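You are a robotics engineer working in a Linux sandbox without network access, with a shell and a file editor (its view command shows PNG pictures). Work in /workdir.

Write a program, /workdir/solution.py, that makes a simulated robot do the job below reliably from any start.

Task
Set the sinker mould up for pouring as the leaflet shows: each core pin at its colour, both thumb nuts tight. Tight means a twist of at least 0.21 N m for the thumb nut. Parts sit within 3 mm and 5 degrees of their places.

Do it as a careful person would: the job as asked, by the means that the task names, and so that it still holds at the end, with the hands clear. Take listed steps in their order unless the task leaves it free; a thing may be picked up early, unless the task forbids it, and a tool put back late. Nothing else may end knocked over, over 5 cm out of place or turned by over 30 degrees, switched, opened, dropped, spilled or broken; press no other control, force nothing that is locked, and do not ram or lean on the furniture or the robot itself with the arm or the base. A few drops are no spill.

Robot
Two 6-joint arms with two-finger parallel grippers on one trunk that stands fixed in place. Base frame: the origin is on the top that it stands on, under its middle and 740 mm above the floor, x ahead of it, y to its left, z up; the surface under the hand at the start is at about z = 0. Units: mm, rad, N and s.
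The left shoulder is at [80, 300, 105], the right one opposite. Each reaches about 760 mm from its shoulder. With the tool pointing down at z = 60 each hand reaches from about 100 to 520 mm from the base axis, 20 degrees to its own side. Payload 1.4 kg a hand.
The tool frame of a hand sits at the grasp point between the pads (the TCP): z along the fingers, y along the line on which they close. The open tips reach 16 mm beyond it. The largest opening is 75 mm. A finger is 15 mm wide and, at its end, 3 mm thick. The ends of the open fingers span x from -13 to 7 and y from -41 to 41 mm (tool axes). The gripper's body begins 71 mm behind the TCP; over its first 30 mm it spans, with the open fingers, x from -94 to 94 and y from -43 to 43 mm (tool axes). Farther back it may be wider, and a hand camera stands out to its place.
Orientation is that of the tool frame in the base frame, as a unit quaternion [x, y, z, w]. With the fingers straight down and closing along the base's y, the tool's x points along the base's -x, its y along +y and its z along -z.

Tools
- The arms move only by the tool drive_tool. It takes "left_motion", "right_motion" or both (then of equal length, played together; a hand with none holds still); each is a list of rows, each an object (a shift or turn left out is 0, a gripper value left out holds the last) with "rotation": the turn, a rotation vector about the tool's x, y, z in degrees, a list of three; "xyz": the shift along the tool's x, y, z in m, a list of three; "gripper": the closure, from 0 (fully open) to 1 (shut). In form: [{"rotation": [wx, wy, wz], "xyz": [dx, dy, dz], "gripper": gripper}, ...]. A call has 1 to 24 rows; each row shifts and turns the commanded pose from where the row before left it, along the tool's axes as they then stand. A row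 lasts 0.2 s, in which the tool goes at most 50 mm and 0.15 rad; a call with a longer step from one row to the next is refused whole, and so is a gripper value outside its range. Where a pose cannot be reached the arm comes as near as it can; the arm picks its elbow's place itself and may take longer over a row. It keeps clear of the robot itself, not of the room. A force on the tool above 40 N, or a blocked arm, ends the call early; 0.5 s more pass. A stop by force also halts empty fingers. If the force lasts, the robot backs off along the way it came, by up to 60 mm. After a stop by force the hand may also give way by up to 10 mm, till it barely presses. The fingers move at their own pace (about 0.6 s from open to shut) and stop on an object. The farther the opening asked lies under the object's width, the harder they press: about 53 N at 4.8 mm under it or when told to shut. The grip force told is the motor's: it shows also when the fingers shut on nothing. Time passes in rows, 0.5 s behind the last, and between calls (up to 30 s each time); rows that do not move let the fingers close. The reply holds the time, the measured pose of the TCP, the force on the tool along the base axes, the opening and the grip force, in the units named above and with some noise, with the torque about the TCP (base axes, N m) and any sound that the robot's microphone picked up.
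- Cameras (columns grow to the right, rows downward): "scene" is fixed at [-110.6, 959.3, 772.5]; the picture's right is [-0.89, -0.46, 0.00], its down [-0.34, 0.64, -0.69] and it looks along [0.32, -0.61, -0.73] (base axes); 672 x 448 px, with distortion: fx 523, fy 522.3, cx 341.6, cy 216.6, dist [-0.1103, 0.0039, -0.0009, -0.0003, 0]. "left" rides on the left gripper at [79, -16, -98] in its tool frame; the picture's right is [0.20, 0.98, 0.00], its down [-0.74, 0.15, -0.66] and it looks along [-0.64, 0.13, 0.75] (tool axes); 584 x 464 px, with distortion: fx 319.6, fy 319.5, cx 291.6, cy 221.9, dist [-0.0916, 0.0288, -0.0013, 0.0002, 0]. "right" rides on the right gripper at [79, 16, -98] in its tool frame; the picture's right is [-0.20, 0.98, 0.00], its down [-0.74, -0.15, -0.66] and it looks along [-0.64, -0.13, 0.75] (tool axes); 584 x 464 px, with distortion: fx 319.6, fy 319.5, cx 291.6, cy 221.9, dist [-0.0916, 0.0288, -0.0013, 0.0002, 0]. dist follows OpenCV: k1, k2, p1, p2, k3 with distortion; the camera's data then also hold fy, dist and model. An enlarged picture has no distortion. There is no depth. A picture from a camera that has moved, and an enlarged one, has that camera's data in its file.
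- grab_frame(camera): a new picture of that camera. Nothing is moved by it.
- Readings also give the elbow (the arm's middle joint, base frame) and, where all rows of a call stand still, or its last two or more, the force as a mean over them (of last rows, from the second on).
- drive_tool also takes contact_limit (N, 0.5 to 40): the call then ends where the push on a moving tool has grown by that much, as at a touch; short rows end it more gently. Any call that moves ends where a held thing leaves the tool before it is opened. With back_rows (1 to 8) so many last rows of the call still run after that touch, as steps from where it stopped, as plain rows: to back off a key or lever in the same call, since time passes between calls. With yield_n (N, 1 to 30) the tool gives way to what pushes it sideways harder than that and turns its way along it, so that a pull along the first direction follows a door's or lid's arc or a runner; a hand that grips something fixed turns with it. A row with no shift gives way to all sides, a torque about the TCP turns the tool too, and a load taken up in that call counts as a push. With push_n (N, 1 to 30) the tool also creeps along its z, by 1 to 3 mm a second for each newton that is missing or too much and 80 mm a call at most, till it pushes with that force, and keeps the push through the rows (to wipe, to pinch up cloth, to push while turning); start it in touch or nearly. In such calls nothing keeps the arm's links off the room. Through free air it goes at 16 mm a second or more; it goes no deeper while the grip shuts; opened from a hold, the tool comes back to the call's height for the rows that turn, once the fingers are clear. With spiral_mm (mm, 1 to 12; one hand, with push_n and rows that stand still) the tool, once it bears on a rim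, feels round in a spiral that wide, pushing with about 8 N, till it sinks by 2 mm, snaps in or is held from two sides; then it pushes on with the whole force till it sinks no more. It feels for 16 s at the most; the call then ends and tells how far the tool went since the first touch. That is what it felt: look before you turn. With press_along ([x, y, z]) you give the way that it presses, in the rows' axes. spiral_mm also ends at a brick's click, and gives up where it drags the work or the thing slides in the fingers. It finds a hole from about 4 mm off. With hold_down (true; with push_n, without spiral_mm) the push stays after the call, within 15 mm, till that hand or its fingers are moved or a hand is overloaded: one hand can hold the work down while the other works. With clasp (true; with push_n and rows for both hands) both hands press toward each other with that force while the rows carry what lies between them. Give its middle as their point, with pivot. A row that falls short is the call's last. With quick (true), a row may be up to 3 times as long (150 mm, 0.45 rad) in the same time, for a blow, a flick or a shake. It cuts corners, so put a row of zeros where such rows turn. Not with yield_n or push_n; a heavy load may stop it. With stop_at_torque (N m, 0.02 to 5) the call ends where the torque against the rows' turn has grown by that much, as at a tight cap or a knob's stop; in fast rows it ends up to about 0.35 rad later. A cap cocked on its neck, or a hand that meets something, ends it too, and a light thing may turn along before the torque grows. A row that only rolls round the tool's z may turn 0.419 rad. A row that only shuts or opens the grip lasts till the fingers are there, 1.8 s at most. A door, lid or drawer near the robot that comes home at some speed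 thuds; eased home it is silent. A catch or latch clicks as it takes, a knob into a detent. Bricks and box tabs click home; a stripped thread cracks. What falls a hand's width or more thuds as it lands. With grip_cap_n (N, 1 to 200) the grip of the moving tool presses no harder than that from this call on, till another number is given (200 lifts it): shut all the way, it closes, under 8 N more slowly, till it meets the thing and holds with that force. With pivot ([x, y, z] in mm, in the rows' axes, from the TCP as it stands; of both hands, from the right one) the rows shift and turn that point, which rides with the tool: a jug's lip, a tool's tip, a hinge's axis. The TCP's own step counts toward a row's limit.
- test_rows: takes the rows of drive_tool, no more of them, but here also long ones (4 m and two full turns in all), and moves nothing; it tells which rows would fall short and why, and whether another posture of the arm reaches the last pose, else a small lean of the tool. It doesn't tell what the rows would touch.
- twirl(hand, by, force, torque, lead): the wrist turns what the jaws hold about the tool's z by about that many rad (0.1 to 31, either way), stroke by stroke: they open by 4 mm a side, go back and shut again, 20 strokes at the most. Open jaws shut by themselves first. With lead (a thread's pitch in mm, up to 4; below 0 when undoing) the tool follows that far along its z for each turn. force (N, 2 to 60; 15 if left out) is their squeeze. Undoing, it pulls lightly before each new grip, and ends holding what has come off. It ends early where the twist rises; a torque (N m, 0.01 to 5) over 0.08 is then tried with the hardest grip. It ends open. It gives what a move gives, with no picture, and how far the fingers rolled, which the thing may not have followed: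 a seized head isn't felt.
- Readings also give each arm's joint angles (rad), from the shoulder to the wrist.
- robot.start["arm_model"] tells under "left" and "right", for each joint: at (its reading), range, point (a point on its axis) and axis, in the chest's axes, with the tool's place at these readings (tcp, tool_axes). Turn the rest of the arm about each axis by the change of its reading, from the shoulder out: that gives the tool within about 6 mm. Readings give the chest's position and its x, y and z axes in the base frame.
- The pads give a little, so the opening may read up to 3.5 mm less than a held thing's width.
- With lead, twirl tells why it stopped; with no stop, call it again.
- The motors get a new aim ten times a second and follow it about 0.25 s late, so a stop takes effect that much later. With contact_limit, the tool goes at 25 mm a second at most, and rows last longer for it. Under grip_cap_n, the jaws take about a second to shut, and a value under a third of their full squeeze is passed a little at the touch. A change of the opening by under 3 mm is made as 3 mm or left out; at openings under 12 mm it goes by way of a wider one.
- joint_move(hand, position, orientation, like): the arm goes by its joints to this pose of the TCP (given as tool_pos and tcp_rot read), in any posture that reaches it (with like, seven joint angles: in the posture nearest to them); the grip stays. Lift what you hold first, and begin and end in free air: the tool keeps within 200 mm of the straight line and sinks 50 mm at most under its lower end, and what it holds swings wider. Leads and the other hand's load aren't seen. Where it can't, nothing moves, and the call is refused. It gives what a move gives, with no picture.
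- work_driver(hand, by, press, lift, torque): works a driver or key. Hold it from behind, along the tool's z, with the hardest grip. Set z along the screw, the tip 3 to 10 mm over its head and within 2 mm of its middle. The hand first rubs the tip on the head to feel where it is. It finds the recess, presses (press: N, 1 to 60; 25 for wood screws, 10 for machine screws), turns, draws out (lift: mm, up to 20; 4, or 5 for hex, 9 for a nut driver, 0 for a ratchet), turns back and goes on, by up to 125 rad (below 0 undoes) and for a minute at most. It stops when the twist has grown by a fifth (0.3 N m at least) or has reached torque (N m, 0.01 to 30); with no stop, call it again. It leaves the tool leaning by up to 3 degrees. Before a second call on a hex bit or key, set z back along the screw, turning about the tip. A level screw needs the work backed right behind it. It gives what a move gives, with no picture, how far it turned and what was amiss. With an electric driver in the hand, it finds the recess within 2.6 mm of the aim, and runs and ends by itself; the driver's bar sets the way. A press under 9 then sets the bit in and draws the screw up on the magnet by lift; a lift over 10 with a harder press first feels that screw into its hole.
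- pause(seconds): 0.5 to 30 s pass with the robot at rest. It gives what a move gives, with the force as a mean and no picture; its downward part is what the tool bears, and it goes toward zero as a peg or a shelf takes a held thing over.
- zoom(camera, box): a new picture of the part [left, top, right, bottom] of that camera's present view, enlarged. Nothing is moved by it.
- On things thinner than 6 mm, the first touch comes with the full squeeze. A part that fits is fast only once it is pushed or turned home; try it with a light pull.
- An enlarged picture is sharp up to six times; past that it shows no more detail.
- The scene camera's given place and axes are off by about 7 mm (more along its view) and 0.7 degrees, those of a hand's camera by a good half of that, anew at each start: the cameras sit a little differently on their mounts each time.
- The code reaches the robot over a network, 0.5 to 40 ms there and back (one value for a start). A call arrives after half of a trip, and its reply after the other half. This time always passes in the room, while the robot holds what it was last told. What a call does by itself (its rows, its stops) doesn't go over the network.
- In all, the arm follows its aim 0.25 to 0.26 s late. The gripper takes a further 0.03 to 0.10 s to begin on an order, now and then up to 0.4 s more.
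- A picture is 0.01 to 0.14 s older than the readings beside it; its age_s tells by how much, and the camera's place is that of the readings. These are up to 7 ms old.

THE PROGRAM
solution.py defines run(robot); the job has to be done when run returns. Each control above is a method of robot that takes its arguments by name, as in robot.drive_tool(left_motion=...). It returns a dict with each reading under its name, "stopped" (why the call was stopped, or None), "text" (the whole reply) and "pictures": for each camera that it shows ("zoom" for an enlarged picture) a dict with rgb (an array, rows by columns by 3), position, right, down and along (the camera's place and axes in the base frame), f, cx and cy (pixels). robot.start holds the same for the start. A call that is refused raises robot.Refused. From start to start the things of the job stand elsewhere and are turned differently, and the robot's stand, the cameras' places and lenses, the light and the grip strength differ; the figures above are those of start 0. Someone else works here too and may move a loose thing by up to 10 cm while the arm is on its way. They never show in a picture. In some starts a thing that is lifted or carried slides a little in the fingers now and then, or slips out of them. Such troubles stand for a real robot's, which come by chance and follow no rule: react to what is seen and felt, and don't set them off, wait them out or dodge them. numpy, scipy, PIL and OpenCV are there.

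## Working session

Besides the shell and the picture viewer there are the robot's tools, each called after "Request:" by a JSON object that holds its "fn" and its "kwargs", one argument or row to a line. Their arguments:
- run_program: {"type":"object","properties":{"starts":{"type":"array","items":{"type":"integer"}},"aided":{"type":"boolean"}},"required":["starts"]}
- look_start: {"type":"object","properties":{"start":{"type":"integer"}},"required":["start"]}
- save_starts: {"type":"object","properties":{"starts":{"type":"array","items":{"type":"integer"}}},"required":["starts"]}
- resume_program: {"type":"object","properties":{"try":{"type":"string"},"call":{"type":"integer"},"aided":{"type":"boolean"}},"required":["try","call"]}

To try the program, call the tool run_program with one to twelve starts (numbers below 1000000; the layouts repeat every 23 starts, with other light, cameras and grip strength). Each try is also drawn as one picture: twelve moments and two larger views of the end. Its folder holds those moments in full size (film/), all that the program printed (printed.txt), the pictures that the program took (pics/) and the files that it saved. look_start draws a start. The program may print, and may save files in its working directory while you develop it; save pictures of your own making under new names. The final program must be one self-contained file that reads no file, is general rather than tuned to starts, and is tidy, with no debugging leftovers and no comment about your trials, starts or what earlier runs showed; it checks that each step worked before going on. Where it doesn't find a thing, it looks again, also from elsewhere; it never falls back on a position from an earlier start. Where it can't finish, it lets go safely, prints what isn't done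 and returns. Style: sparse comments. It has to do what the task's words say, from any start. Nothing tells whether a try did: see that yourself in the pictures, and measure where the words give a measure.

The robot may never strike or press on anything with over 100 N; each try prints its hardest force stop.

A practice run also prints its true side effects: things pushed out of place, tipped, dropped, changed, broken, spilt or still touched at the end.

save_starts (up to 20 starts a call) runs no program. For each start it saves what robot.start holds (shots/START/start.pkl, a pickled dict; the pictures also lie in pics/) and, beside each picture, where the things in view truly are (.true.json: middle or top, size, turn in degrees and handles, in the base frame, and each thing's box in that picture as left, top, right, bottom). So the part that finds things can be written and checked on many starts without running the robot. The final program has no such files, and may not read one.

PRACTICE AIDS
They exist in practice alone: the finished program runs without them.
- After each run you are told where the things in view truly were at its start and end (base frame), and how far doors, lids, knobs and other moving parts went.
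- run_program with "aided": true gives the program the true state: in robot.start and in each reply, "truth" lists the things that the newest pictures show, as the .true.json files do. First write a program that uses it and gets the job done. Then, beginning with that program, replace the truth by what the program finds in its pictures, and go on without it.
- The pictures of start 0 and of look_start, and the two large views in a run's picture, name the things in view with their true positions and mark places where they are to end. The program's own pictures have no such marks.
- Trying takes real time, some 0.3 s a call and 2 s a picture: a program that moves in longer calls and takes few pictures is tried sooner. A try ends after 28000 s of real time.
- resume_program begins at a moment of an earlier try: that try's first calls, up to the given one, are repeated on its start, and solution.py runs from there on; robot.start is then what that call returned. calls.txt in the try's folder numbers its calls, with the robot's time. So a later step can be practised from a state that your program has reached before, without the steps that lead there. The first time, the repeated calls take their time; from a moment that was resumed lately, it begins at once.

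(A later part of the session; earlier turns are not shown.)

```bash
cd /workdir && cat src/80_job.py
```

```text
# ---------------------------------------------------------------- the job

# Steps along and across the camera's view, which is least sure of depth.
TAPS = sorted(1.2 * np.array(list(product(range(3, -4, -1), (-1, 0, 1), [0]))), key=lambda p: norm(p * (1, 1.8, 1)))
SHAFT = np.array([(0, 0, 22), (0, 0, 70)])
NUT = KINDS['nut'].grasp
TIGHT, FIRM = 0.45, 0.34  # N m as read, of which the joints' friction takes up to 0.1


def in_groove(T, place, within=(1.3, 2.3, 3.5)):
    """Whether a pin at T, in the mould's frame, lies in its place."""
    off = apply(T, SHAFT) - apply(place, SHAFT)
    return np.all(abs(off) < within)


def excess(T, slot):
    """How far a part at T, in the mould's frame, stands over its place."""
    return Thing(slot.name, T).span[:, 2].max() - slot.span[:, 2].max()


def seated(T, slot):
    if slot.name in COLOURS:
        return in_groove(T, slot.T)
    return excess(T, slot) < {'dowel': 1.4, 'top': 1.8, 'spacer': 3, 'nut': 2.2}[slot.name]


def nearest(arm, arc):
    return np.argmin([abs(q[5] - arm.q[5]) for q in arc])


def leaflet(colours):
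    """The places of each step's parts, in the mould's frame."""
    return {'dowels': [Thing('dowel', shift(*hole, 27)) for hole in HOLES],
            'core pins': [Thing(colour, lying((0, 1, 0), (x, -45, PARTING))) for colour, x in zip(colours, GROOVES)],
            'top half': [Thing('top', shift(0, 0, 34))],
            'spacers': [Thing('spacer', shift(*stud, 47)) for stud in STUDS],
            'thumb nuts': [Thing('nut', shift(*stud, 59.5)) for stud in STUDS]}


class Job(Carrier):
    def __init__(self, robot):
        super().__init__(robot)
        self.steps = leaflet(COLOURS)

    def survey(self):
        for arm in self.arms:
            self.rest(arm)
        self.find_mould()
        self.calibrate(min(self.arms, key=lambda arm: norm(arm.foot[:3, 3] - apply(self.mould.T, (-60, 0, 0)))))
        self.search(self.work_area(), PARTS + BOARDS, 6)
        self.world.surveyed = True
        self.steps = leaflet(self.read_marks())

    def read_marks(self):
        """The colours of the marks, in the order of the grooves."""
        spots = [apply(self.mould.T, frame(x - 6, x + 6, -71, -68, 8.4, 2)[:, :3]) for x in GROOVES]
        arm, votes = self.ready[0], np.zeros((3, 3))
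        for _ in range(6):
            view = self.hide_things(self.eyes.close(arm.name, np.vstack(spots), 40), self.world.named(*COLOURS))
            for i, points in enumerate(spots):
                if view.sees(points).mean() > 0.4:
                    votes[i] += [has_tint(view.shade(points), colour) for colour in COLOURS]
            *_, second, best = sorted((votes[range(3), order].sum(), order) for order in permutations(range(3)))
            if best[0] > second[0] and (votes[range(3), best[1]] > 0).sum() > 1:
                return [COLOURS[i] for i in best[1]]
            self.rest(self.other(arm))
            self.go_to_best(arm, lambda finder: finder.sees(np.vstack(spots)).all()
                            * unit(finder.eye - spots[1][0]) @ self.mould.T[:3, :3] @ (0, -0.4, 1))
        raise Trouble('the colour marks cannot be read')

    def mould_here(self, arm):
        """The mould's pose by this arm's readings in its present posture."""
        if arm.load:
            arm.load.T = arm.tool() @ arm.hold
        view = self.eyes.wide(arm.name)
        seen = self.see_mould(view, 0.3)
        if seen and seen.score > 0.7 and not arm.load and not self.shut:
            self.sight(view, seen)
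            return arm.camera() @ inv(view.T) @ seen.T
        return seen.T if seen else self.mould.T

    def line_up(self, arm, place, height):
        """Brings the load to that height over its place; gives the tool's pose at the place."""
        self.see_load(arm)
        for turn in range(3):
            tool = self.mould_here(arm) @ place @ inv(arm.hold)
            miss = apply(arm.tool(), toe(arm)) - apply(tool, toe(arm)) - height * UP
            if turn and norm(miss * (1, 1, 0.3)) < 0.6:
                break
            arm.settle(shift(0, 0, height) @ tool, toe(arm), 0.6)
        return tool

    def pass_catch(self, arm, tool, height):
        """Lowers the load past that height; taps round the place where it catches."""
        for i, tap in enumerate(TAPS):
            aside = shift(*rz(heading(arm.camera()[:3, 2])) @ tap)
            goal = shift(0, 0, height - 5.5) @ aside @ tool
            if i:
                arm.glide(shift(0, 0, 9) @ goal, toe(arm), 0.1)
                arm.settle(shift(0, 0, 9) @ goal, toe(arm), 0.6)
            miss = arm.glide(goal, toe(arm), 0.08)[2]
            if arm.load.name == 'dowel':
                passed = arm.press(goal, toe(arm), 9 + i / 3)[2] < miss - 0.5
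            else:
                passed = miss < 2
            if passed:
                return aside @ tool
        raise Trouble(f'the {arm.load.name} does not go in')

    def press_in(self, arm, slot, tool):
        """Presses a dowel into its hole, and sees that it has not just slid in the fingers."""
        if arm.press(tool, toe(arm), 15)[2] > 0.5:
            arm.press(tool, toe(arm), 21)
        arm.relax()
        T = self.see_placed(arm, arm.load, slot)
        arm.hold = inv(arm.tool()) @ arm.load.T
        if excess(T, slot) > 6:
            raise Trouble('the dowel does not go in')

    def bed_pin(self, arm, place):
        for _ in range(5):
            arm.glide(self.line_up(arm, place, 4.5), toe(arm), 0.05, 0.015, press=1.5)
            self.see_load(arm)
            if in_groove(inv(self.mould_here(arm)) @ arm.load.T, place, (0.8, 1.4, 3.2)):
                return

    def insert(self, arm, slot, place):
        name, catches = slot.name, slot.kind.catches
        if name in COLOURS:
            self.bed_pin(arm, place)
            return
        tool = self.line_up(arm, place, catches[0] + 3)
        for height in catches:
            tool = self.pass_catch(arm, tool, height)
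        if name == 'nut':
            self.start_thread(arm, tool @ arm.hold)
        elif name == 'dowel':
            self.press_in(arm, slot, tool)
        elif not any(arm.press(tool, toe(arm), force)[2] < 4.5 for force in (5, 9)):
            raise Trouble(f'the {name} does not go down')

    def arc(self, arm, T, hold, least=4):
        """The longest run of postures that turn a nut at T clockwise."""
        room = self.room(arm, [t for t in self.world.named('nut', 'spacer') if norm(t.at - T[:3, 3]) < 40], 1)
        runs = [[]]
        for spin in np.arange(0, -11, -0.12):
            q = arm.joints(T @ pose(rz(spin)) @ inv(hold))
            if q is not None and abs(q[5]) < 1.9 and room.at(q, 48) > 10:
                runs[-1].append(q)
            else:
                runs.append([])
        arc = max(runs, key=len)
        if len(arc) < least:
            raise Trouble('there is no room to turn the nut')
        return arc

    def turner(self, arm, slot):
        """Brings the other arm to a nut if this one has too short a stroke there; gives the arm."""
        def stroke(arm):
            return len(self.arc(arm, self.mould.T @ slot.T, NUT.hold, 0))

        if stroke(arm) < 18:
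            self.rest(arm)
            arm = max(self.arms, key=stroke)
            self.calibrate(arm)
            self.look_over(arm, [slot])
        return arm

    def turn_to(self, arm, arc, index, pace):
        here = nearest(arm, arc)
        arm.follow([arc[i] for i in np.linspace(here, index, abs(here - index) + 1).round().astype(int)], pace)

    def start_thread(self, arm, T):
        arc = self.arc(arm, shift(0, 0, 7) @ T, arm.hold)
        arm.grip(0, grip_cap_n=12)
        arm.follow(arc[nearest(arm, arc):], 0.6, press=3)

    def set_in(self, arm, slot):
        """Inserts the load and lets it go. What has caught or fallen there is left for a look."""
        try:
            goal = self.hover(arm, self.mould.T @ slot.T, slot.kind.catches[0] + 12)
            with self.attempt(goal @ inv(arm.hold)):
                self.insert(arm, slot, inv(self.mould.T) @ goal)
        except Trouble:
            arm.regain()
            off = between(self.mould.T @ slot.T, arm.tool() @ arm.hold)
            depth = slot.kind.catches[0] - off[2]
            caught = depth > {'dowel': 10, 'nut': 4}.get(slot.name, np.inf)
            if norm(off[:2]) > 10 or depth < -8 or holding(arm) and not caught:
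                raise
        self.let_go(arm, 9)

    def see_placed(self, arm, thing, slot):
        """Looks at a part that should be at its place; gives its pose in the mould's frame."""
        mould = self.mould_here(arm)
        if slot.name in COLOURS:
            expected, doubt, turns = mould @ slot.T, spread(3, 0.6, 0.02, 0.05), (-0.06, -0.03, 0, 0.03, 0.06)
        else:
            expected, doubt, turns = mould @ shift(0, 0, 2) @ slot.T, spread(0.4, 5, 0.005, 0.005), (0,)
        view = self.view_of(arm.name, Thing(slot.name, expected), 14)
        seen = locate(view, slot.name, expected, doubt, 7, turns, dowel_head if slot.name == 'dowel' else None)
        T = inv(mould) @ seen.T
        least = 0.62 if slot.name == 'dowel' and not arm.load else 0.45
        if seen.score < least or norm((T[:3, 3] - slot.at)[:2]) > 2.5 or excess(T, slot) < -2.5:
            raise Trouble(f'the {slot.name} is not at its place')
        thing.T = seen.T
        return T

    def look_over(self, arm, slots):
        """Goes to another posture from which the hand sees these places well."""
        points = apply(self.mould.T, np.vstack([slot.span for slot in slots]))
        self.go_to_best(arm, lambda finder: finder.sees(points).all() * finder.scale(points).min()
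                        * finder.sees(apply(self.mould.T, MOULD_SPAN)).mean())

    def push_home(self, arm, thing, force):
        """Presses on a dowel's head with the shut fingertips."""
        end = (1, 0, TIP)
        head = shift(*apply(thing.T, (0, 0, 14)))
        _, tool = best_tool(self.room(arm, [thing], 1), 'dowel', head, Grasp(0, end, play=0))
        if tool is None:
            raise Trouble('there is no way to press on the dowel')
        self.go(arm, above(arm, tool, 30), 0, 1)
        arm.settle(shift(0, 0, 4) @ tool, end, 0.7)
        arm.glide(shift(0, 0, -2) @ tool, end, 0.05, 0.01)
        arm.press(shift(0, 0, -2) @ tool, end, force)
        self.rise(arm, 35)
        arm.grip(thing.kind.grasp.opening)

    def stroke(self, arm, arc):
        """Turns a nut along the arc with a grip that can slip; tells whether it ran freely."""
        self.turn_to(arm, arc, 0, 0.9)
        arm.grip(0, grip_cap_n=16)
        ran = False
        with suppress(Trouble):
            arm.follow(arc, 0.7, press=1.5, stop_at_torque=0.12)
            arm.relax()
            ran = True
        arm.grip(NUT.opening)
        if arm.drift > 300:
            arm.regain()
        return ran

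    def wring(self, arm, arc):
        """Twists a nut with the full grip; gives the twist that it has borne."""
        index = max(0, len(arc) // 2 - 3)
        self.turn_to(arm, arc, index, 0.9)
        arm.settle(arm.tool(arc[index]), NUT.pinch, 1.)
        arm.grip(0, grip_cap_n=10)
        arm.grip(0, grip_cap_n=200)
        arm.relax()
        start, turn, twists = arm.tool(), 0., [0.] * 4
        while np.mean(twists[-4:]) < TIGHT and len(twists) < 60:
            turn += np.clip(TIGHT + 0.07 - arm.twist, -0.1, 0.25) / 10
            got = arm.wring(start, turn)
            twists.append(arm.twist)
            if got > min(0.7, abs(arc[-1][5] - arc[index][5]) - 0.1):
                break
        arm.relax()
        arm.grip(NUT.opening)
        return np.mean(twists[-4:])

    def tighten(self, arm, thing, slot):
        """Runs a nut down its stud stroke by stroke, and twists it tight."""
        arc = self.arc(arm, shift(*thing.at[:2], slot.at[2]), NUT.hold)
        self.go(arm, above(arm, arm.tool(arc[nearest(arm, arc)]), 35), NUT.opening, 1)
        heights = [excess(self.see_placed(arm, thing, slot), slot)]
        arc = self.arc(arm, shift(*thing.at[:2], slot.at[2]), NUT.hold)
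        arm.glide(arm.tool(arc[nearest(arm, arc)]), NUT.pinch)
        low, twists = heights[0] < 1.2, [0.]
        for _ in range(200 // len(arc) * 4):
            if low:
                twists.append(self.wring(arm, arc))
                if twists[-1] >= TIGHT or min(twists[-2:]) >= FIRM:
                    self.rise(arm, 45)
                    return
            ran = self.stroke(arm, arc)
            heights.append(excess(self.see_placed(arm, thing, slot), slot))
            low = heights[-1] < 2.2 and (not ran or heights[-2] - heights[-1] < 0.25)
        raise Trouble('the nut does not come tight')

    def finish(self, arm, thing, slot):
        """Sees that a part sits in its place; sends a dowel or a nut home."""
        there = False
        for force in (28, 34, 38, 44, 44):
            try:
                T, there = self.see_placed(arm, thing, slot), True
                if slot.name == 'nut':
                    self.tighten(arm, thing, slot)
                elif slot.name == 'dowel' and not seated(T, slot):
                    self.push_home(arm, thing, force)
                else:
                    return seated(T, slot)
                if seated(self.see_placed(arm, thing, slot), slot):
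                    return True
            except Trouble:
                self.free_hands()
            self.look_over(arm, [slot])
        if there:
            raise Impasse(f'a {slot.name} does not go home')
        self.lose(thing)
        raise Trouble(f'the {slot.name} is not at its place')

    def check_pins(self):
        """Sees that no core pin has been pushed out of its groove."""
        def stays(slot):
            with suppress(Trouble):
                return in_groove(self.see_placed(arm, copy(slot), slot), slot.T, (1.5, 2.6, 4))

        arm, slots = self.ready[0], self.steps['core pins']
        self.rest(self.other(arm))
        for _ in range(3):
            self.look_over(arm, slots)
            slots = [slot for slot in slots if not stays(slot)]
            if not slots:
                return
        for slot in slots:
            for thing in (slot, *self.world.named(slot.name)):
                thing.placed = False
        raise Trouble('a core pin has left its groove')

    def confirm(self, arm, thing, slot):
        if slot.name == 'nut':
            arm = self.turner(arm, slot)
        if not self.finish(arm, thing, slot):
            raise Trouble(f'the {slot.name} does not sit right')
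        thing.T, thing.placed, slot.placed = self.mould.T @ slot.T, True, True
        self.world.thin_out(slot.name)

    def uncover(self):
        """Takes off a top half that lies on the mould but not in its place."""
        if not self.world.named('top'):
            self.look_for('top')
        for top in self.world.loose('top'):
            if top.at[2] > 13 and norm(top.at - self.mould.at) < 130:
                self.put_aside(self.fetch([Thing('top', inv(self.mould.T) @ top.T)])[0])

    def install(self, slots):
        """Puts a part in one of these places."""
        self.uncover()
        if slots[0].name == 'top':
            self.check_pins()
        arm, slot = self.fetch(slots)
        thing = arm.load
        self.set_in(arm, slot)
        self.confirm(arm, thing, slot)

    def undone(self):
        return [step for step, slots in self.steps.items() if not all(slot.placed for slot in slots)]

    def assemble(self):
        mishaps = []
        while undone := self.undone():
            try:
                self.install([slot for slot in self.steps[undone[0]] if not slot.placed])
            except Trouble as trouble:
                mishaps.append((undone[0], str(trouble)))
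                if mishaps.count(mishaps[-1]) > 5 or len(mishaps) > 30:
                    raise
                self.free_hands()
                if any(arm.load for arm in self.arms):
                    raise

    def work(self):
        try:
            self.survey()
            self.assemble()
            print('The mould is set up.')
        except Exception as reason:
            print(f'Not done: {", ".join(self.undone())} ({reason}).')
            self.free_hands()
        for arm in self.arms:
            self.rest(arm)


def run(robot):
    Job(robot).work()
```

```bash
cd /workdir && ./build.sh && cmp solution.py solution_033.py; cat src/10_shapes.py
```

```text
# ---------------------------------------------------------------- shapes
# A shape gives, for an eye in its own frame, rows of (point, direction) on the edges it shows.
# The mould's frame: on the table under the block, x from 10 g to 30 g, y away from the marks.

HOLES = [(-54., 13.), (54., 13.)]
STUDS = [(-72., -6.), (72., -6.)]
GROOVES = [-33., 0., 33.]
PARTING, STUD_TOP = 26., 69.
COLOURS = ('red', 'yellow', 'blue')


def line(a, b, n):
    a, b = np.array(a, float), np.array(b, float)
    along = (np.arange(n)[:, None] + 1) / (n + 1)
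    return np.hstack([a + along * (b - a), np.tile(unit(b - a), (n, 1))])


def ring(r, z, n, at=(0, 0)):
    a = np.arange(n) * 2 * np.pi / n
    c, s = np.cos(a), np.sin(a)
    return np.column_stack([at[0] + r * c, at[1] + r * s, z + 0 * a, -s, c, 0 * a])


def frame(x0, x1, y0, y1, z, gap):
    corners = np.array([(x0, y0, z), (x1, y0, z), (x1, y1, z), (x0, y1, z), (x0, y0, z)])
    return np.vstack([line(a, b, max(2, int(norm(b - a) / gap)))
                      for a, b in zip(corners, corners[1:])])


def faces_eye(E, eye):
    return (eye[0] - E[:, 0]) * E[:, 4] > (eye[1] - E[:, 1]) * E[:, 3]


def flanks(r, z0, z1, n, eye, at=(0, 0)):
    to_eye = eye[:2] - at
    half = np.arccos(min(1., r / max(norm(to_eye), 1e-6)))
    spots = [at + r * np.array([np.cos(a), np.sin(a)])
             for a in (heading(to_eye) - half, heading(to_eye) + half)]
    return np.vstack([line((*p, z0), (*p, z1), n) for p in spots])


def slab(outline, z_low, eye):
    """The silhouette of an upright prism, from the outline of its top."""
    E = outline.copy()
    E[faces_eye(E, eye), 2] = z_low
    return E


def behind(points, eye, low, high):
    """Which points a box hides from the eye."""
    ray = eye - points + 1e-9
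    a, b = (low - points) / ray, (high - points) / ray
    return np.maximum(a, b).min(1) > np.maximum(0, np.minimum(a, b).max(1))


def not_behind(E, eye, boxes):
    for low, high in boxes:
        E = E[~behind(E[:, :3], eye, np.add(low, 0.4), np.add(high, -0.4))]
    return E


def turned(profile, rims, bores=(), n=36):
    """The shape of a round part, from its (radius, z) profile and the corners that show."""
    r, z = np.array(profile, float).T
    rings = [ring(r[i], z[i], n if r[i] > 3 else 10) for i in rims] + list(map(ring, bores, z[[0, -1]], (n, n)))
    walls = [i for i in range(len(r) - 1) if r[i] == r[i + 1]]
    steps = np.array([0.4, 1, 2, 4, 7, 11, 16])[:, None, None]

    def shape(eye):
        E = np.vstack(rings + [flanks(r[i], z[i], z[i + 1], int((z[i + 1] - z[i]) ** 0.75), eye)
                               for i in walls])
        way = E[:, :3] + steps * unit(eye - E[:, :3])
        inside = norm(way[..., :2]) < np.interp(way[..., 2], z, r, 0, 0) - 0.03
        return E[~inside.any(0)]
    return shape


PLATE = frame(-99.8, 99.8, -74.8, 34.9, 7.1, 5)
MARKS = np.vstack([frame(x - 9.05, x + 9.05, -73.45, -65.35, 8.35, 2.6) for x in GROOVES])
BOLTS = np.vstack([ring(5.25, 12.8, 10, (x, -60)) for x in (-88, 88)])
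RAIL = frame(-49.8, 49.8, -55.9, -40.3, 18.7, 7)
BLOCK = np.vstack([frame(-86, 86, -27.05, 27.05, PARTING, 4)]
                  + [ring(5.15, PARTING, 16, at) for at in HOLES])
TOP_RIM = frame(-86, 86, -27, 27, 8, 4)
TOP_HOLES = np.vstack([ring(5.5, 8, 20, at) for at in HOLES] + [ring(4.8, 8, 20, at) for at in STUDS])
TOP_FACE = np.vstack([TOP_RIM, TOP_HOLES] + [ring(7., 8, 14, (x, 0)) for x in GROOVES])
PIN_BOARD = frame(-109.7, 109.7, -56.7, 56.7, 7.5, 6)
RACKS = np.vstack([frame(60, 96, -44, 44, 20, 5)] + [ring(5.5, 20, 30, (78, y)) for y in (-22, 22)]
                  + [frame(-22.5, -12.5, y - 12.5, y + 12.5, 13, 4) for y in (-44, 0, 44)])
PEG_BOARD = frame(-112.2, 112.2, -39.7, 39.7, 9.5, 5)


def stud_edges(at, z_low, eye):
    crown = ring(3.9, STUD_TOP - 1, 20, at)
    return np.vstack([flanks(3.9, z_low, STUD_TOP - 2, 10, eye, at), crown[~faces_eye(crown, eye)]])


def open_mould(eye):
    E = [slab(PLATE, 1.1, eye), MARKS, BOLTS, RAIL, BLOCK] + [stud_edges(s, 28, eye) for s in STUDS]
    return not_behind(np.vstack(E), eye, [((-86, -27, 8), (86, 27, 26)),
                                          ((-49, -55, 8), (49, -41, 18.5))])


def shut_mould(eye):
    E = [slab(PLATE, 1.1, eye), MARKS, BOLTS, TOP_FACE + (0, 0, 34, 0, 0, 0)]
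    E += [stud_edges(s, 44, eye) for s in STUDS]
    return not_behind(np.vstack(E), eye, [((-86, -27, 8), (86, 27, 42))]
                      + [((x - 7, -63, 19), (x + 7, -27, 33)) for x in GROOVES])


dowel_head = turned([(5, 0), (5, 12.7), (3.8, 14)], (1, 2))


def pin_board(eye):
    return np.vstack([slab(PIN_BOARD, 0.5, eye), RACKS])


def pegs(eye):
    """The stem and the antenna of the float kit beside the mould."""
    return np.vstack([flanks(2.5, 45, 160, 18, eye, (-82, 0)), flanks(5, 12, 55, 8, eye, (78, 0))])


def peg_board(eye):
    return np.vstack([slab(PEG_BOARD, 0.5, eye), pegs(eye), ring(22.7, 58, 24, (-2, 0))])


def solid(x0, x1, y0, y1, z0, z1, corner=0.):
    """An upright box with rounded corners: centre, half sizes, corner radius."""
    low, high = np.array([x0, y0, z0], float), np.array([x1, y1, z1], float)
    return np.r_[(low + high) / 2, (high - low) / 2, corner]


def post(r, z0, z1, at=(0, 0)):
    return solid(at[0] - r, at[0] + r, at[1] - r, at[1] + r, z0, z1, r)


@dataclass(frozen=True)
class Grasp:
    width: float
    pinch: tuple         # the point of the tool at which the part is pinched
    along: float = 0.    # where that is on the part's z
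    tilt: float = 0.
    turn: float = 0.
    play: float = 18.    # how much wider than the part the fingers come
    toll: float = 0.
    aside: bool = False  # whether it only serves to put the part down better

    @property
    def hold(self):
        """The part's pose in the tool frame."""
        return pose(DOWN @ ry(self.tilt) @ rz(self.turn), self.pinch) @ shift(0, 0, -self.along)

    @property
    def opening(self):
        return min(self.width + self.play, OPEN)


@dataclass
class Kind:
    shape: object
    solids: list
    count: int = 1
    outline: np.ndarray = None  # edges of its top face
    skin: np.ndarray = None     # points that show its colour
    tint: str = None
    tell: object = None         # the shape of what tells it from its likes
    plain: float = 0.45         # the least score of a sighting that counts
    sure: float = 0.6           # the least score of one that ends the search
    rest: float = 0.            # height of its origin over what it rests on
    grasp: Grasp = None
    weight: float = 0.
    catches: tuple = ()         # the heights over its place at which it may catch


KINDS = {
    'mould': Kind(open_mould,
                  [solid(-100, 100, -75, 35, 0, 8), solid(-86, 86, -27, 27, 0, PARTING),
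                   solid(-50, 50, -56, -40, 0, 19.5)] + [post(4, 0, STUD_TOP, at) for at in STUDS]
                  + [post(6, 0, 13, (x, -60)) for x in (-88, 88)],
                  outline=np.vstack([PLATE, MARKS]), skin=RAIL[:, :3], tint='grey'),
    'pin board': Kind(pin_board,
                      [solid(-110, 110, -57, 57, 0, 8), solid(60, 96, -44, 44, 0, 20)]
                      + [solid(-23, -12, y - 13, y + 13, 0, 13) for y in (-44, 0, 44)],
                      outline=PIN_BOARD, skin=frame(-90, 90, -40, 40, 8, 15)[:, :3], tint='dark wood',
                      tell=lambda eye: RACKS, plain=0.6),
    'peg board': Kind(peg_board,
                      [solid(-113, 113, -40, 40, 0, 10), solid(-100, -64, -18, 18, 0, 34),
                       post(12, 0, 165, (-82, 0)), post(26, 0, 60, (-2, 0)), post(10, 0, 68, (78, 0))],
                      outline=PEG_BOARD, skin=frame(-100, 100, -30, 30, 10, 15)[:, :3], tint='dark wood',
                      tell=pegs, plain=0.72),
    'stand': Kind(None, [post(51, 0, 45)]),
    'foot': Kind(None, [solid(-36, 36, -100, 100, 0, 4), post(36, 0, 140)]),
    'top': Kind(lambda eye: TOP_FACE, [solid(-86, 86, -27, 27, -8, 8)], outline=TOP_FACE,
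                skin=frame(-80, 80, -22, 22, 8, 15)[:, :3], tint='grey', tell=lambda eye: TOP_HOLES,
                plain=0.55, rest=8, grasp=Grasp(54, (0, 0, TIP + 1)), weight=3.8, catches=(43, 26, 15)),
    'dowel': Kind(turned([(3.8, -14), (5, -12.7), (5, 12.7), (3.8, 14)], (0, 1, 2, 3), n=24),
                  [post(5, -14, 14)], 2, ring(4.6, 13.5, 24), ring(2, 14, 6)[:, :3], 'grey',
                  rest=14, grasp=Grasp(10, (0, 0, TIP - 5), 9), catches=(13,)),
    'spacer': Kind(turned([(9.35, -5), (9.95, -4.3), (9.95, 4.3), (9.35, 5)], (1, 2), (4.46, 4.46)),
                   [post(10, -5, 5)], 2, np.vstack([ring(9.8, 5, 36), ring(4.46, 5, 20)]),
                   ring(7, 5, 12)[:, :3], 'grey', lambda eye: ring(4.46, 5 * np.sign(eye[2]), 24),
                   sure=0.72, rest=5, grasp=Grasp(20, (0, 0, TIP - 2.5)), catches=(27, 10)),
    'nut': Kind(turned([(9, -7.5), (9.01, -1.71), (15.15, -1.7), (15.15, 6.4), (14, 7.5)],
                       (0, 1, 2, 3), (5.2, 4.3)),
                [post(15.5, -7.5, 7.5)], 2, np.vstack([ring(15, 7.5, 40), ring(4.3, 7.5, 24)]),
                ring(9, 7.5, 12)[:, :3], 'yellow', lambda eye: ring(4.3, 7.5, 24) if eye[2] > 0 else ring(9, -7.5, 24),
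                rest=7.5, grasp=Grasp(30.5, (0, 0, TIP - 6), 2.5), catches=(17,)),
}
KINDS.update({colour: Kind(
    turned([(5, -17), (7, -15), (7, 15), (5, 17), (shaft, 17.01), (shaft, 76)], (0, 1, 2, 3, 5), n=30),
    [post(6.5, -17, 17), post(1.8, 17, 77)], skin=np.vstack([ring(5, z, 8) for z in (-12, -4, 4, 12)])[:, :3],
    tint=colour, tell=partial(flanks, shaft, 22, 75, 25),
    rest=6.5, grasp=Grasp(13, (0, 0, TIP - 4), tilt=np.pi / 2), catches=(2,))
    for colour, shaft in zip(COLOURS, (1.05, 1.4, 1.7))})
LYING_DOWEL = replace(KINDS['dowel'], outline=frame(-13.5, 13.5, -4.5, 4.5, 0, 1), rest=5)
BOARDS = ('peg board', 'pin board')
ROUND = ('dowel', 'spacer', 'nut')
PARTS = ('dowel', *COLOURS, 'top', 'spacer', 'nut')


@dataclass(eq=False)
class Thing:
    name: str
    T: np.ndarray
    score: float = 0.
    cov: np.ndarray = None
    placed: bool = False

    @property
    def kind(self):
        return KINDS[self.name]

    @property
    def at(self):
        return self.T[:3, 3]

    @property
    def upright(self):
        return abs(self.T[2, 2]) > 0.8

    @property
    def underside(self):
        return self.at[2] - (self.kind.rest if self.upright else self.kind.grasp.width / 2 + 15 * abs(self.T[2, 2]))

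    @property
    def plain(self):
        return self.score > self.kind.plain + 0.08 * (self.name in ROUND and not self.upright)

    @property
    def sure(self):
        return self.score > self.kind.sure

    @property
    def span(self):
        return apply(self.T, np.vstack([hull(box) for box in self.kind.solids]))


def hull(box):
    """Points that span a solid."""
    if box[6]:
        return np.vstack([ring(box[6], box[2] + z, 12, box[:2])[:, :3] for z in (-box[5], box[5])])
    return box[:3] + box[3:6] * list(product((-1, 1), repeat=3))


def beside(points, box):
    """How far points lie outside a solid, seen from above."""
    return (abs(points - box[:3]) - box[3:6])[..., :2].max(-1)


def beads(a, b, n, r):
    return np.column_stack([np.linspace(a, b, n), np.full(n, r)])


def rods(*parts):
    return np.vstack([beads(a, b, int(norm(np.subtract(b, a)) / 22) + 2, r) for a, b, r in parts])


def carry(T, balls):
    return np.column_stack([apply(T, balls[:, :3]), balls[:, 3]])


def balls_of(kind):
    """Balls (centre, radius) that roughly fill a kind of thing."""
    balls = []
    for box in kind.solids:
        r = box[3:6].min()
        ticks = [np.linspace(r - half, half - r, 2 * int(np.ceil((half - r) / 12)) + 1) for half in box[3:6]]
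        balls += [(*box[:3] + p, r) for p in product(*ticks) if not box[6] or norm(p[:2]) < box[6] - r + 0.1]
    return np.array(balls)


# A finger, from its tip back: z, the x of its slanted edge, thickness.
FINGER = np.array([(TIP, -4, 3), (-14, -30, 7), (-35, -50, 14), (-47, -70, 19), (-55, -95, 22),
                   (-75, -95, 22)])


def finger_slice(z, side, width, n=2):
    back, thick = (np.interp(-z, -FINGER[:, 0], FINGER[:, i]) for i in (1, 2))
    return [(x, side * (width / 2 + y), z) for x in np.linspace(back, 7, n) for y in (0, thick)]


def hand_bodies(width, own_view):
    """Convex bodies that make up the hand, in the tool frame."""
    bodies = [finger_slice(a, side, width) + finger_slice(b, side, width)
              for a, b in zip(FINGER[:, 0], FINGER[1:, 0]) for side in (-1, 1)]
    bodies.append(hull(solid(-96, 10, -48, 48, -103, -71)))
    return bodies if own_view else bodies + [hull(solid(-80, 110, -40, 40, -190, -90))]


def fingertips(width):
    return [solid(-20, 7, *sorted(side * np.array([0.5, 5]) + side * width / 2), -30, TIP) for side in (-1, 1)]


@cache
def hand_balls(width):
    balls = [(*p, r) for back, n, r in ((0, 4, 0), (4, 3, 0), (9, 3, 0), (15, 4, 1), (23, 5, 2),
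                                        (33, 6, 3), (45, 6, 4), (58, 6, 5), (68, 7, 6), (83, 4, 6))
             for side in (-1, 1) for p in finger_slice(TIP - back, side, width, n)]
    balls += [(x, y, -85, 16) for x in (-80, -44, -5) for y in (-32, 0, 32)]
    balls += [(-44, 0, z, 36) for z in (-115, -145, -175)] + [(x, 0, -124, 16) for x in (10, 35, 60)]
    return np.array(balls + [(88, y, -111, 18) for y in (-18, 18)], float)


ROUGH_HAND = np.array([(0, 0, -15, 35), (-45, 0, -75, 62), (-44, 0, -150, 42), (30, 0, -115, 35),
                       (85, 0, -111, 36)], float)
LINK_BALLS = {1: beads((0, 0, 0), (0, 0, UPPER_ARM), 8, 44),
              2: np.vstack([(0, 0, 0, 48), (-40, 0, 20, 48), beads((-60, 0, 40), FOREARM, 7, 38)]),
              3: np.array([(-25, 0, 30, 36), (-58, 0, WRIST, 40)], float)}
POLE = np.vstack([(0, 0, 50, 45), beads((-5, 0, 85), (-140, 0, 510), 16, 26)])
FOLDED = np.array([0, -0.45, 1.6, 1.4, np.pi / 2, 0])


def arm_balls(frames):
    return np.vstack([carry(frames[link], balls) for link, balls in LINK_BALLS.items()])


# The controller keeps the hand off the pole and off each arm's foot, shoulder and upper arm.
GUARDED = [rods(((0, 0, 24), (-57, 0, 91), 50), ((5, 0, 75), (-88, 0, 294), 22)),
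           rods(((0, -68, 29), (0, 68, 29), 42)), rods(((6, -8, -14), (13, 2, -8), 49)),
           rods(((5, 0, 18), (-20, 0, 198), 38))]


@cache
def guarded_hand(side, width):
    camera = rods(((88, -29, -110), (97, -16, -117), 11), ((2, -4, -127), (84, -14, -102), 13))
    body = rods(((-28, 6, -104), (-86, 0, -186), 42), ((-22, -24, -87), (-26, 24, -62), 25),
                ((-84, -25, -77), (-89, 31, -83), 20))
    finger = rods(((3, 2, 5), (3, 25, -66), 11), ((-19, -6, -20), (-77, 13, -68), 25)) + (0, width / 2, 0, 0)
    return np.vstack([camera * (1, side, 1, 1), body, finger, finger * (1, -1, 1, 1)])
```

```bash
cd /workdir && cat src/20_vision.py
```

```text
# ---------------------------------------------------------------- pictures

OPPONENT = np.array([[.58, 1.1, .6], [.58, -1.1, .6], [.58, 0, -1.2]], np.float32)


def camera_pose(picture):
    axes = np.column_stack([picture['right'], picture['down'], picture['along']])
    return pose(Rotation.from_matrix(axes).as_matrix(), picture['position'])


def sample(image, uv):
    uv = np.clip(uv, -9999, 9999).astype(np.float32)
    if uv.ndim == 2:
        return sample(image, uv[None])[0]
    return cv2.remap(image, uv, None, cv2.INTER_LINEAR, borderMode=cv2.BORDER_REPLICATE)


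def shades(rgb):
    """Log redness, blueness and brightness."""
    r, g, b = np.moveaxis(np.log(np.asarray(rgb, np.float32) + 8), -1, 0)
    return np.stack([r - g, b - (r + g) / 2, (r + g + b) / 3], -1)


def has_tint(shade, tint):
    """Tests shades that are taken relative to the table's wood."""
    red, blue, bright = np.moveaxis(shade, -1, 0)
    return {'red': (red > 0.42) & (blue > -0.38),
            'yellow': (blue < -0.25) & (red > -0.22) & (red < 0.3),
            'blue': (blue > 0.72) & (red < -0.3),
            'grey': (blue > 0.13) & (red < 0.02),
            'brown': (blue < 0.13) & (blue > -0.25) & (red > -0.12) & (red < 0.35),
            'dark wood': (abs(blue) < 0.2) & (red > 0.02) & (red < 0.35) & (bright < -0.08),
            'wood': (abs(blue) < 0.13) & (abs(red) < 0.1)}[tint]


def edge_field(image, mask, blur):
    """Edge directions as doubled angles, of length near 1 on clear edges."""
    image = cv2.GaussianBlur(image, (0, 0), blur)
    gx, gy = cv2.Sobel(image, -1, 1, 0, scale=0.125), cv2.Sobel(image, -1, 0, 1, scale=0.125)
    xx, yy, xy = (np.einsum('ijk,ijk->ij', a, b) for a, b in ((gx, gx), (gy, gy), (gx, gy)))
    floor = 9 * np.median((xx + yy)[mask]) + 1 / blur ** 2 if mask.any() else 1.
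    return (np.dstack([xx - yy, 2 * xy]) * (mask / (xx + yy + floor))[..., None]).astype(np.float32)


def doubled(n):
    return np.column_stack([n[:, 0] ** 2 - n[:, 1] ** 2, 2 * n[:, 0] * n[:, 1]])


class View:
    """A picture, with the pose of its camera and a mask of what the robot leaves open."""

    def __init__(self, picture, T, camera='scene', q=None):
        self.rgb, self.T, self.camera, self.q = picture['rgb'], T, camera, q
        self.size = np.array(self.rgb.shape[1::-1])
        self.f = np.array([picture['f'], picture.get('fy', picture['f'])])
        self.centre = np.array([picture['cx'], picture['cy']])
        self.dist = np.array(picture.get('dist', np.zeros(5)), float)
        self.wood = np.zeros(3)
        self.open = np.ones(self.rgb.shape[:2], np.uint8)
        self.screens = []
        self.image = cv2.GaussianBlur(self.rgb.astype(np.float32), (0, 0), 0.7) @ OPPONENT
        self.grain = float(np.median(norm(self.image[::3, 2:] - self.image[::3, :-2]))) / 2

    @property
    def eye(self):
        return self.T[:3, 3]

    def project(self, points):
        P = (np.asarray(points, float) - self.eye) @ self.T[:3, :3]
        depth = np.maximum(P[..., 2], 1.)
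        x, y = P[..., 0] / depth, P[..., 1] / depth
        k1, k2, p1, p2, k3 = self.dist
        r = np.minimum(x * x + y * y, 2.)
        gain = 1 + r * (k1 + r * (k2 + r * k3)) + np.clip(2 * (p1 * y + p2 * x), -0.01, 0.01)
        return np.stack([x * gain + p2 * r, y * gain + p1 * r], -1) * self.f + self.centre

    def ray(self, uv):
        K = np.array([[self.f[0], 0, self.centre[0]], [0, self.f[1], self.centre[1]], [0, 0, 1]])
        flat = cv2.undistortPoints(np.array(uv, float).reshape(1, 1, 2), K, self.dist)
        return self.T[:3, :3] @ unit(np.append(flat, 1))

    def at_height(self, uv, z):
        ray = self.ray(uv)
        return self.eye + ray * (z - self.eye[2]) / min(ray[2], -0.02)

    def scale(self, points):
        """Pixels to the mm at these points."""
        return self.f[0] / np.maximum((points - self.eye) @ self.T[:3, 2], 1.)

    def shows(self, uv, border=3):
        shown = np.all((uv > border) & (uv < self.size - 1 - border), -1)
        u, v = uv[shown].astype(int).T
        shown[shown] = self.open[v, u] > 0
        return shown

    def steep(self, points, least=0.42):
        return unit(self.eye - points)[..., 2] > least

    def sees(self, points):
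        return self.shows(self.project(points), 12) & self.steep(points)

    def copy(self):
        twin = copy(self)
        twin.open = self.open.copy()
        return twin

    def paint(self, mask, points, margin, value):
        """Fills in the convex body that these points span."""
        points = points[(points - self.eye) @ self.T[:3, 2] > 10]
        if len(points) > 1:
            outline = cv2.convexHull(np.clip(self.project(points), -2e4, 2e4).astype(np.int32))
            cv2.fillConvexPoly(mask, outline, value)
            rim = int(2 * margin * np.median(self.scale(points)))
            cv2.polylines(mask, [outline], True, value, int(np.clip(rim, 1, 600)))

    def hide(self, points, margin):
        self.paint(self.open, points, margin, 0)

    def screen(self, T, box):
        """Notes a solid that may hide edges; a round one is turned to face the eye."""
        T = T @ shift(*box[:3])
        if box[6]:
            T = T @ pose(rz(heading(apply(inv(T), self.eye))))
        self.screens = [*self.screens, (inv(T), box[3:6] + 1)]

    def shade_map(self):
        return shades(cv2.GaussianBlur(self.rgb, (0, 0), 1.2)) - self.wood.astype(np.float32)

    def shade(self, points):
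        uv = self.project(points)
        shown = self.shows(uv)
        return shades(np.median(sample(self.rgb, uv[shown] if shown.any() else uv), 0)) - self.wood

    def blobs(self, tint, z, smallest, largest):
        """Centre and long axis, at height z, of each patch of that tint and area."""
        mask = has_tint(self.shade_map(), tint)
        n, labels, stats, centres = cv2.connectedComponentsWithStats(mask * self.open)
        for i in range(1, n):
            if stats[i, 4] < 12:
                continue
            centre = self.at_height(centres[i], z)
            if smallest < stats[i, 4] / self.scale(centre) ** 2 < largest:
                spread = np.cov(np.nonzero(labels == i)[::-1])
                yield centre, self.at_height(centres[i] + np.linalg.eigh(spread)[1][:, 1], z) - centre

    def trace(self, shape, T):
        """Points on the edges of a shape, with their pixels and the normals there."""
        E = shape(apply(inv(T), self.eye))
        points = apply(T, E[:, :3])
        uv = self.project(points)
        along = unit(self.project(apply(T, E[:, :3] + 0.1 * E[:, 3:])) - uv)
        for into, half in self.screens:
            uv[behind(apply(into, points), apply(into, self.eye), -half, half)] = -9999
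        return E[:, :3], uv, along[:, ::-1] * (1, -1)

    def edges_near(self, uv, normal, reach):
        """Offsets and strengths (0 to 1) of the edges that cross each normal."""
        steps = np.arange(-np.ceil(reach) - 2, np.ceil(reach) + 2.1, 0.5)
        spots = uv[:, None] + steps[:, None] * normal[:, None]
        along = (normal[:, ::-1] * (1, -1))[:, None]
        profile = sum(sample(self.image, spots + k * along) for k in (-1.6, 0, 1.6)) / 3
        slope = norm(profile[:, 4:] - profile[:, :-4]) / 2
        a, b, c = slope[:, :-2], slope[:, 1:-1], slope[:, 2:]
        peak = (b >= a) & (b > c)
        offset = steps[3:-3] + peak * 0.25 * (a - c) / np.minimum(a - 2 * b + c, -1e-6)
        return offset, peak * b * b / (b * b + (1.6 * self.grain + 0.6) ** 2)


def fit(view, shape, T, expected, doubt, reach):
    """Draws a shape onto the picture's edges. Gives its pose, a score and its covariance."""
    prior = np.linalg.inv(doubt)
    scale = view.scale(T[:3, 3])
    sharp = max(0.6, 0.13 * scale)
    for span in np.geomspace(max(reach, 3 * sharp), 3 * sharp, 3):
        points, uv, normal = view.trace(shape, T)
        shown = view.shows(uv)
        if shown.sum() < 12:
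            return expected, 0., doubt
        points, uv, normal = points[shown], uv[shown], normal[shown]
        offsets, strengths = view.edges_near(uv, normal, span)
        P = apply(T, points)
        slide = np.column_stack([((view.project(P + d) - uv) * normal).sum(1) * 100
                                 for d in np.eye(3) * 0.01])
        J = np.hstack([slide, np.cross(P - T[:3, 3], slide)])
        rows, start, step = np.arange(len(uv)), T, np.zeros(6)
        for width in np.geomspace(span / 1.5, span / 3, 3):
            gaps = offsets - (J @ step)[:, None]
            weights = strengths * np.exp(-0.5 * (gaps / width) ** 2)
            best = weights.argmax(1)
            weighted = J.T * weights[rows, best] / sharp ** 2
            cov = np.linalg.inv(weighted @ J + prior)
            step += cov @ (weighted @ gaps[rows, best] - prior @ between(expected, T))
            T = moved(start, step)
    return T, weights[rows, best].sum() / max(len(rows), 0.4 * len(shown)), cov


def clarity(view, shape, T):
    """How well the picture's edges bear out what it shows of a shape."""
    _, uv, normal = view.trace(shape, T)
    shown = view.shows(uv)
    if shown.sum() < 6:
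        return 0.3
    sharp = max(0.9, 0.25 * view.scale(T[:3, 3]))
    offsets, strengths = view.edges_near(uv[shown], normal[shown], 2 * sharp)
    return (strengths * np.exp(-0.5 * (offsets / sharp) ** 2)).max(1).mean()


def spread(level, height, tilt, turn):
    return np.diag(np.square([level, level, height, tilt, tilt, turn]))


def locate(view, name, T, doubt, reach, turns=(0.,), shape=None):
    """Finds a thing within reach of the pose T."""
    shape, tell = (shape, None) if shape else (KINDS[name].shape, KINDS[name].tell)
    scale = view.scale(T[:3, 3])
    step = max(1., reach * scale / 22, 0.3 * scale)
    field = edge_field(view.image, view.open > 0, max(1., 0.6 * step))
    ticks = np.arange(0, reach * scale + step, step)
    shifts = np.array(list(product(np.r_[-ticks[:0:-1], ticks], repeat=2)), np.float32)
    middle = view.project(T[:3, 3])
    guesses = []
    for turn in turns:
        guess = moved(T, (0, 0, 0, 0, 0, turn))
        _, uv, normal = view.trace(shape, guess)
        spots = np.clip(uv, -9999, 9999).astype(np.float32)[:, None] + shifts
        match = np.einsum('ijk,ik->j', cv2.remap(field, spots, None, cv2.INTER_NEAREST),
                          doubled(normal))
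        for _ in range(3):
            i = match.argmax()
            swing = rot(np.cross(view.ray(middle), view.ray(middle + shifts[i])))
            guesses.append((match[i], pose(swing, view.eye - swing @ view.eye) @ guess))
            match[norm(shifts - shifts[i]) < 2.5 * step] = -np.inf
    guesses.sort(key=lambda g: -g[0])
    fits = [Thing(name, *fit(view, shape, g, T, doubt, 3 * step)) for _, g in guesses[:5]]
    for thing in fits if tell else ():
        thing.score = np.sqrt(thing.score * clarity(view, tell, thing.T))
    return max(fits, key=lambda thing: thing.score)


def outlines(view, kind, area, cell, turns, least):
    """Poses at which the top face of a kind of thing matches the picture, best first."""
    z = kind.rest + kind.outline[:, 2].mean()
    shown = area[view.shows(view.project(area + z * UP), 0)]
    if len(shown) < 4:
        return []
    low, high = shown.min(0) - 30, shown.max(0) + 30
    x, y = np.meshgrid(np.arange(low[0], high[0], cell), np.arange(low[1], high[1], cell))
    uv = view.project(np.dstack([x, y, z + 0 * x]))
    smooth = cv2.GaussianBlur(view.image, (0, 0), max(0.3, 0.4 * cell * np.median(view.scale(shown))))
    field = edge_field(sample(smooth, uv), view.shows(uv), 1.)
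    half = int(norm(kind.outline[:, :2]).max() / cell) + 2
    scores = []
    for turn in turns:
        u, v, _ = np.round(kind.outline[:, :3] @ rz(turn).T / cell + half).astype(int).T
        kernel = np.zeros((2 * half + 1, 2 * half + 1, 2), np.float32)
        np.add.at(kernel, (v, u), -doubled(kind.outline[:, 3:] @ rz(turn).T) / len(u))
        scores.append(sum(cv2.filter2D(field[..., i], -1, kernel[..., i],
                                       borderType=cv2.BORDER_CONSTANT) for i in (0, 1)))
    best, which = np.max(scores, 0), np.argmax(scores, 0)
    peaks = np.argwhere((best > least) & (best == ndimage.maximum_filter(best, 9)))
    return [pose(rz(turns[which[i, j]]), (x[i, j], y[i, j], kind.rest))
            for i, j in sorted(peaks, key=lambda p: -best[p[0], p[1]])[:150]]


def looks_right(view, name, T):
    kind = KINDS[name]
    r, _, half = kind.solids[0][3:6]
    skin = line((-r, 0, 2 - half), (-r, 0, half - 2), 6) if name in ROUND and abs(T[2, 2]) < 0.5 else kind.skin
    return bool(has_tint(view.shade(apply(T, skin[:, :3])), kind.tint))


def on_table(view, name, T):
    """Whether wood shows round a thing, unlike round the drawings on a leaflet."""
    reach = KINDS[name].solids[0][3:6].max() + 15
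    uv = view.project(ring(reach, 0, 40, T[:2, 3])[:, :3])
    wood = has_tint(shades(sample(view.rgb, uv)) - view.wood, 'brown')[view.shows(uv)]
    return wood.sum() > 0.3 * len(wood)


def find_large(view, name, area):
    """The best match for a board, the mould or its top half; or None."""
    whole = 2 * np.pi if name == 'mould' else np.pi
    guesses = [T for T in outlines(view, KINDS[name], area, 3., np.arange(0, whole, 0.05), 0.15)
               if looks_right(view, name, T) and on_table(view, name, T)][:7]
    if name != 'mould':
        guesses += [T @ pose(rz(np.pi)) for T in guesses]
    found = [locate(view, name, T, spread(20, 3, 0.015, 0.1), 8, (-0.03, 0, 0.03)) for T in guesses]
    # In doubt, a board is taken to face the worker's side of the table.
    return max(found, key=lambda thing: thing.score + 0.1 * thing.T[0, 0] * (name in BOARDS), default=None)


def find_leaning_top(view, area):
    """The best match for a top half that has fallen on something; or None."""
    guesses = [T for z in (18, 30, 45)
               for T in outlines(view, replace(KINDS['top'], rest=z), area, 3., np.arange(0, np.pi, 0.05), 0.1)[:5]]
    slants = [pose(ry(pitch) @ rx(roll) @ rz(turn)) for turn in (0, np.pi)
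              for pitch, roll in ((0, 0), (-0.17, 0), (0.17, 0), (-0.35, 0), (0.35, 0), (0, -0.35), (0, 0.35))]
    found = [locate(view, 'top', T @ slant, spread(20, 15, 0.15, 0.1), 25, np.arange(-0.1, 0.11, 0.04))
             for T in guesses if looks_right(view, 'top', T) for slant in slants]
    found = [top for top in found if top.score > 0.7 and unit(view.eye - top.at) @ top.T[:3, 2] > 0.35]
    return max(found, key=lambda thing: thing.score, default=None)


def pitched(view, pin, levels):
    """A pin at the slope that fits best, its handle as high as it is or on a level near that."""
    axis, uv = unit(pin.T[:3, 2] * (1, 1, 0)), view.project(pin.at)
    levels = {round(z) for z in (pin.underside, *levels) if abs(z - pin.underside) < 11}
    poses = [lying(axis + slope * UP, view.at_height(uv, level + pin.kind.rest + 15 * abs(slope)))
             for level in levels for slope in np.arange(-0.2 * (level > 4), 0.33, 0.05)]
    return max((locate(view, pin.name, T, spread(5, 0.05, 0.01, 0.03), 4, (-0.02, 0, 0.02)) for T in poses),
               key=lambda thing: thing.score - 0.1 * abs(thing.T[2, 2]))


def find_lying_dowels(view, area):
    guesses = [lying(axis, centre - 3 * UP) for centre, axis in view.blobs('grey', 8, 50, 450)]
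    matches = (lying(T[:3, 0], T[:3, 3])
               for T in outlines(view, LYING_DOWEL, area, 1.2, np.arange(0, np.pi, 0.16), 0.28))
    guesses += islice((T for T in matches if looks_right(view, 'dowel', T)), 12)
    found = [locate(view, 'dowel', T, spread(10, 0.5, 0.01, 0.3), 6, np.arange(-0.6, 0.61, 0.12)) for T in guesses]
    return [thing for thing in found if view.shows(view.project(thing.span)).mean() > 0.8]


def find_on_rim(view, name):
    """Spacers or nuts that stand on their rims and show a face."""
    r = KINDS[name].grasp.width / 2
    found = [max((locate(view, name, lying(rz(turn)[:, 0], centre), spread(10, 0.5, 0.01, 1), 6,
                         np.arange(-0.75, 0.8, 0.15)) for turn in np.arange(4) * np.pi / 2),
                 key=lambda thing: thing.score)
             for centre, _ in view.blobs(KINDS[name].tint, r, r * r, 5 * r * r)]
    return [thing for thing in found if abs(unit(view.eye - thing.at) @ thing.T[:3, 2]) > 0.3
            and view.shows(view.project(thing.span)).mean() > 0.8]


def find_small(view, area):
    """Dowels, core pins, spacers and nuts."""
    found = find_lying_dowels(view, area)
    for name in ROUND:
        found += [locate(view, name, T, spread(10, 0.5, 0.01, 0.01), 2)
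                  for T in outlines(view, KINDS[name], area, 0.8, [0.], 0.35)[:12] if looks_right(view, name, T)]
    for colour in COLOURS:
        for centre, axis in view.blobs(colour, 6.5, 150, 900):
            found += [locate(view, colour, lying(way * unit(axis) + slope * UP, centre),
                             spread(10, 1, 0.04, 0.3), 5, np.arange(-0.4, 0.41, 0.04))
                      for way in (-1, 1) for slope in (0, 0.14)]
    return [thing for thing in found if looks_right(view, thing.name, thing.T)]
```

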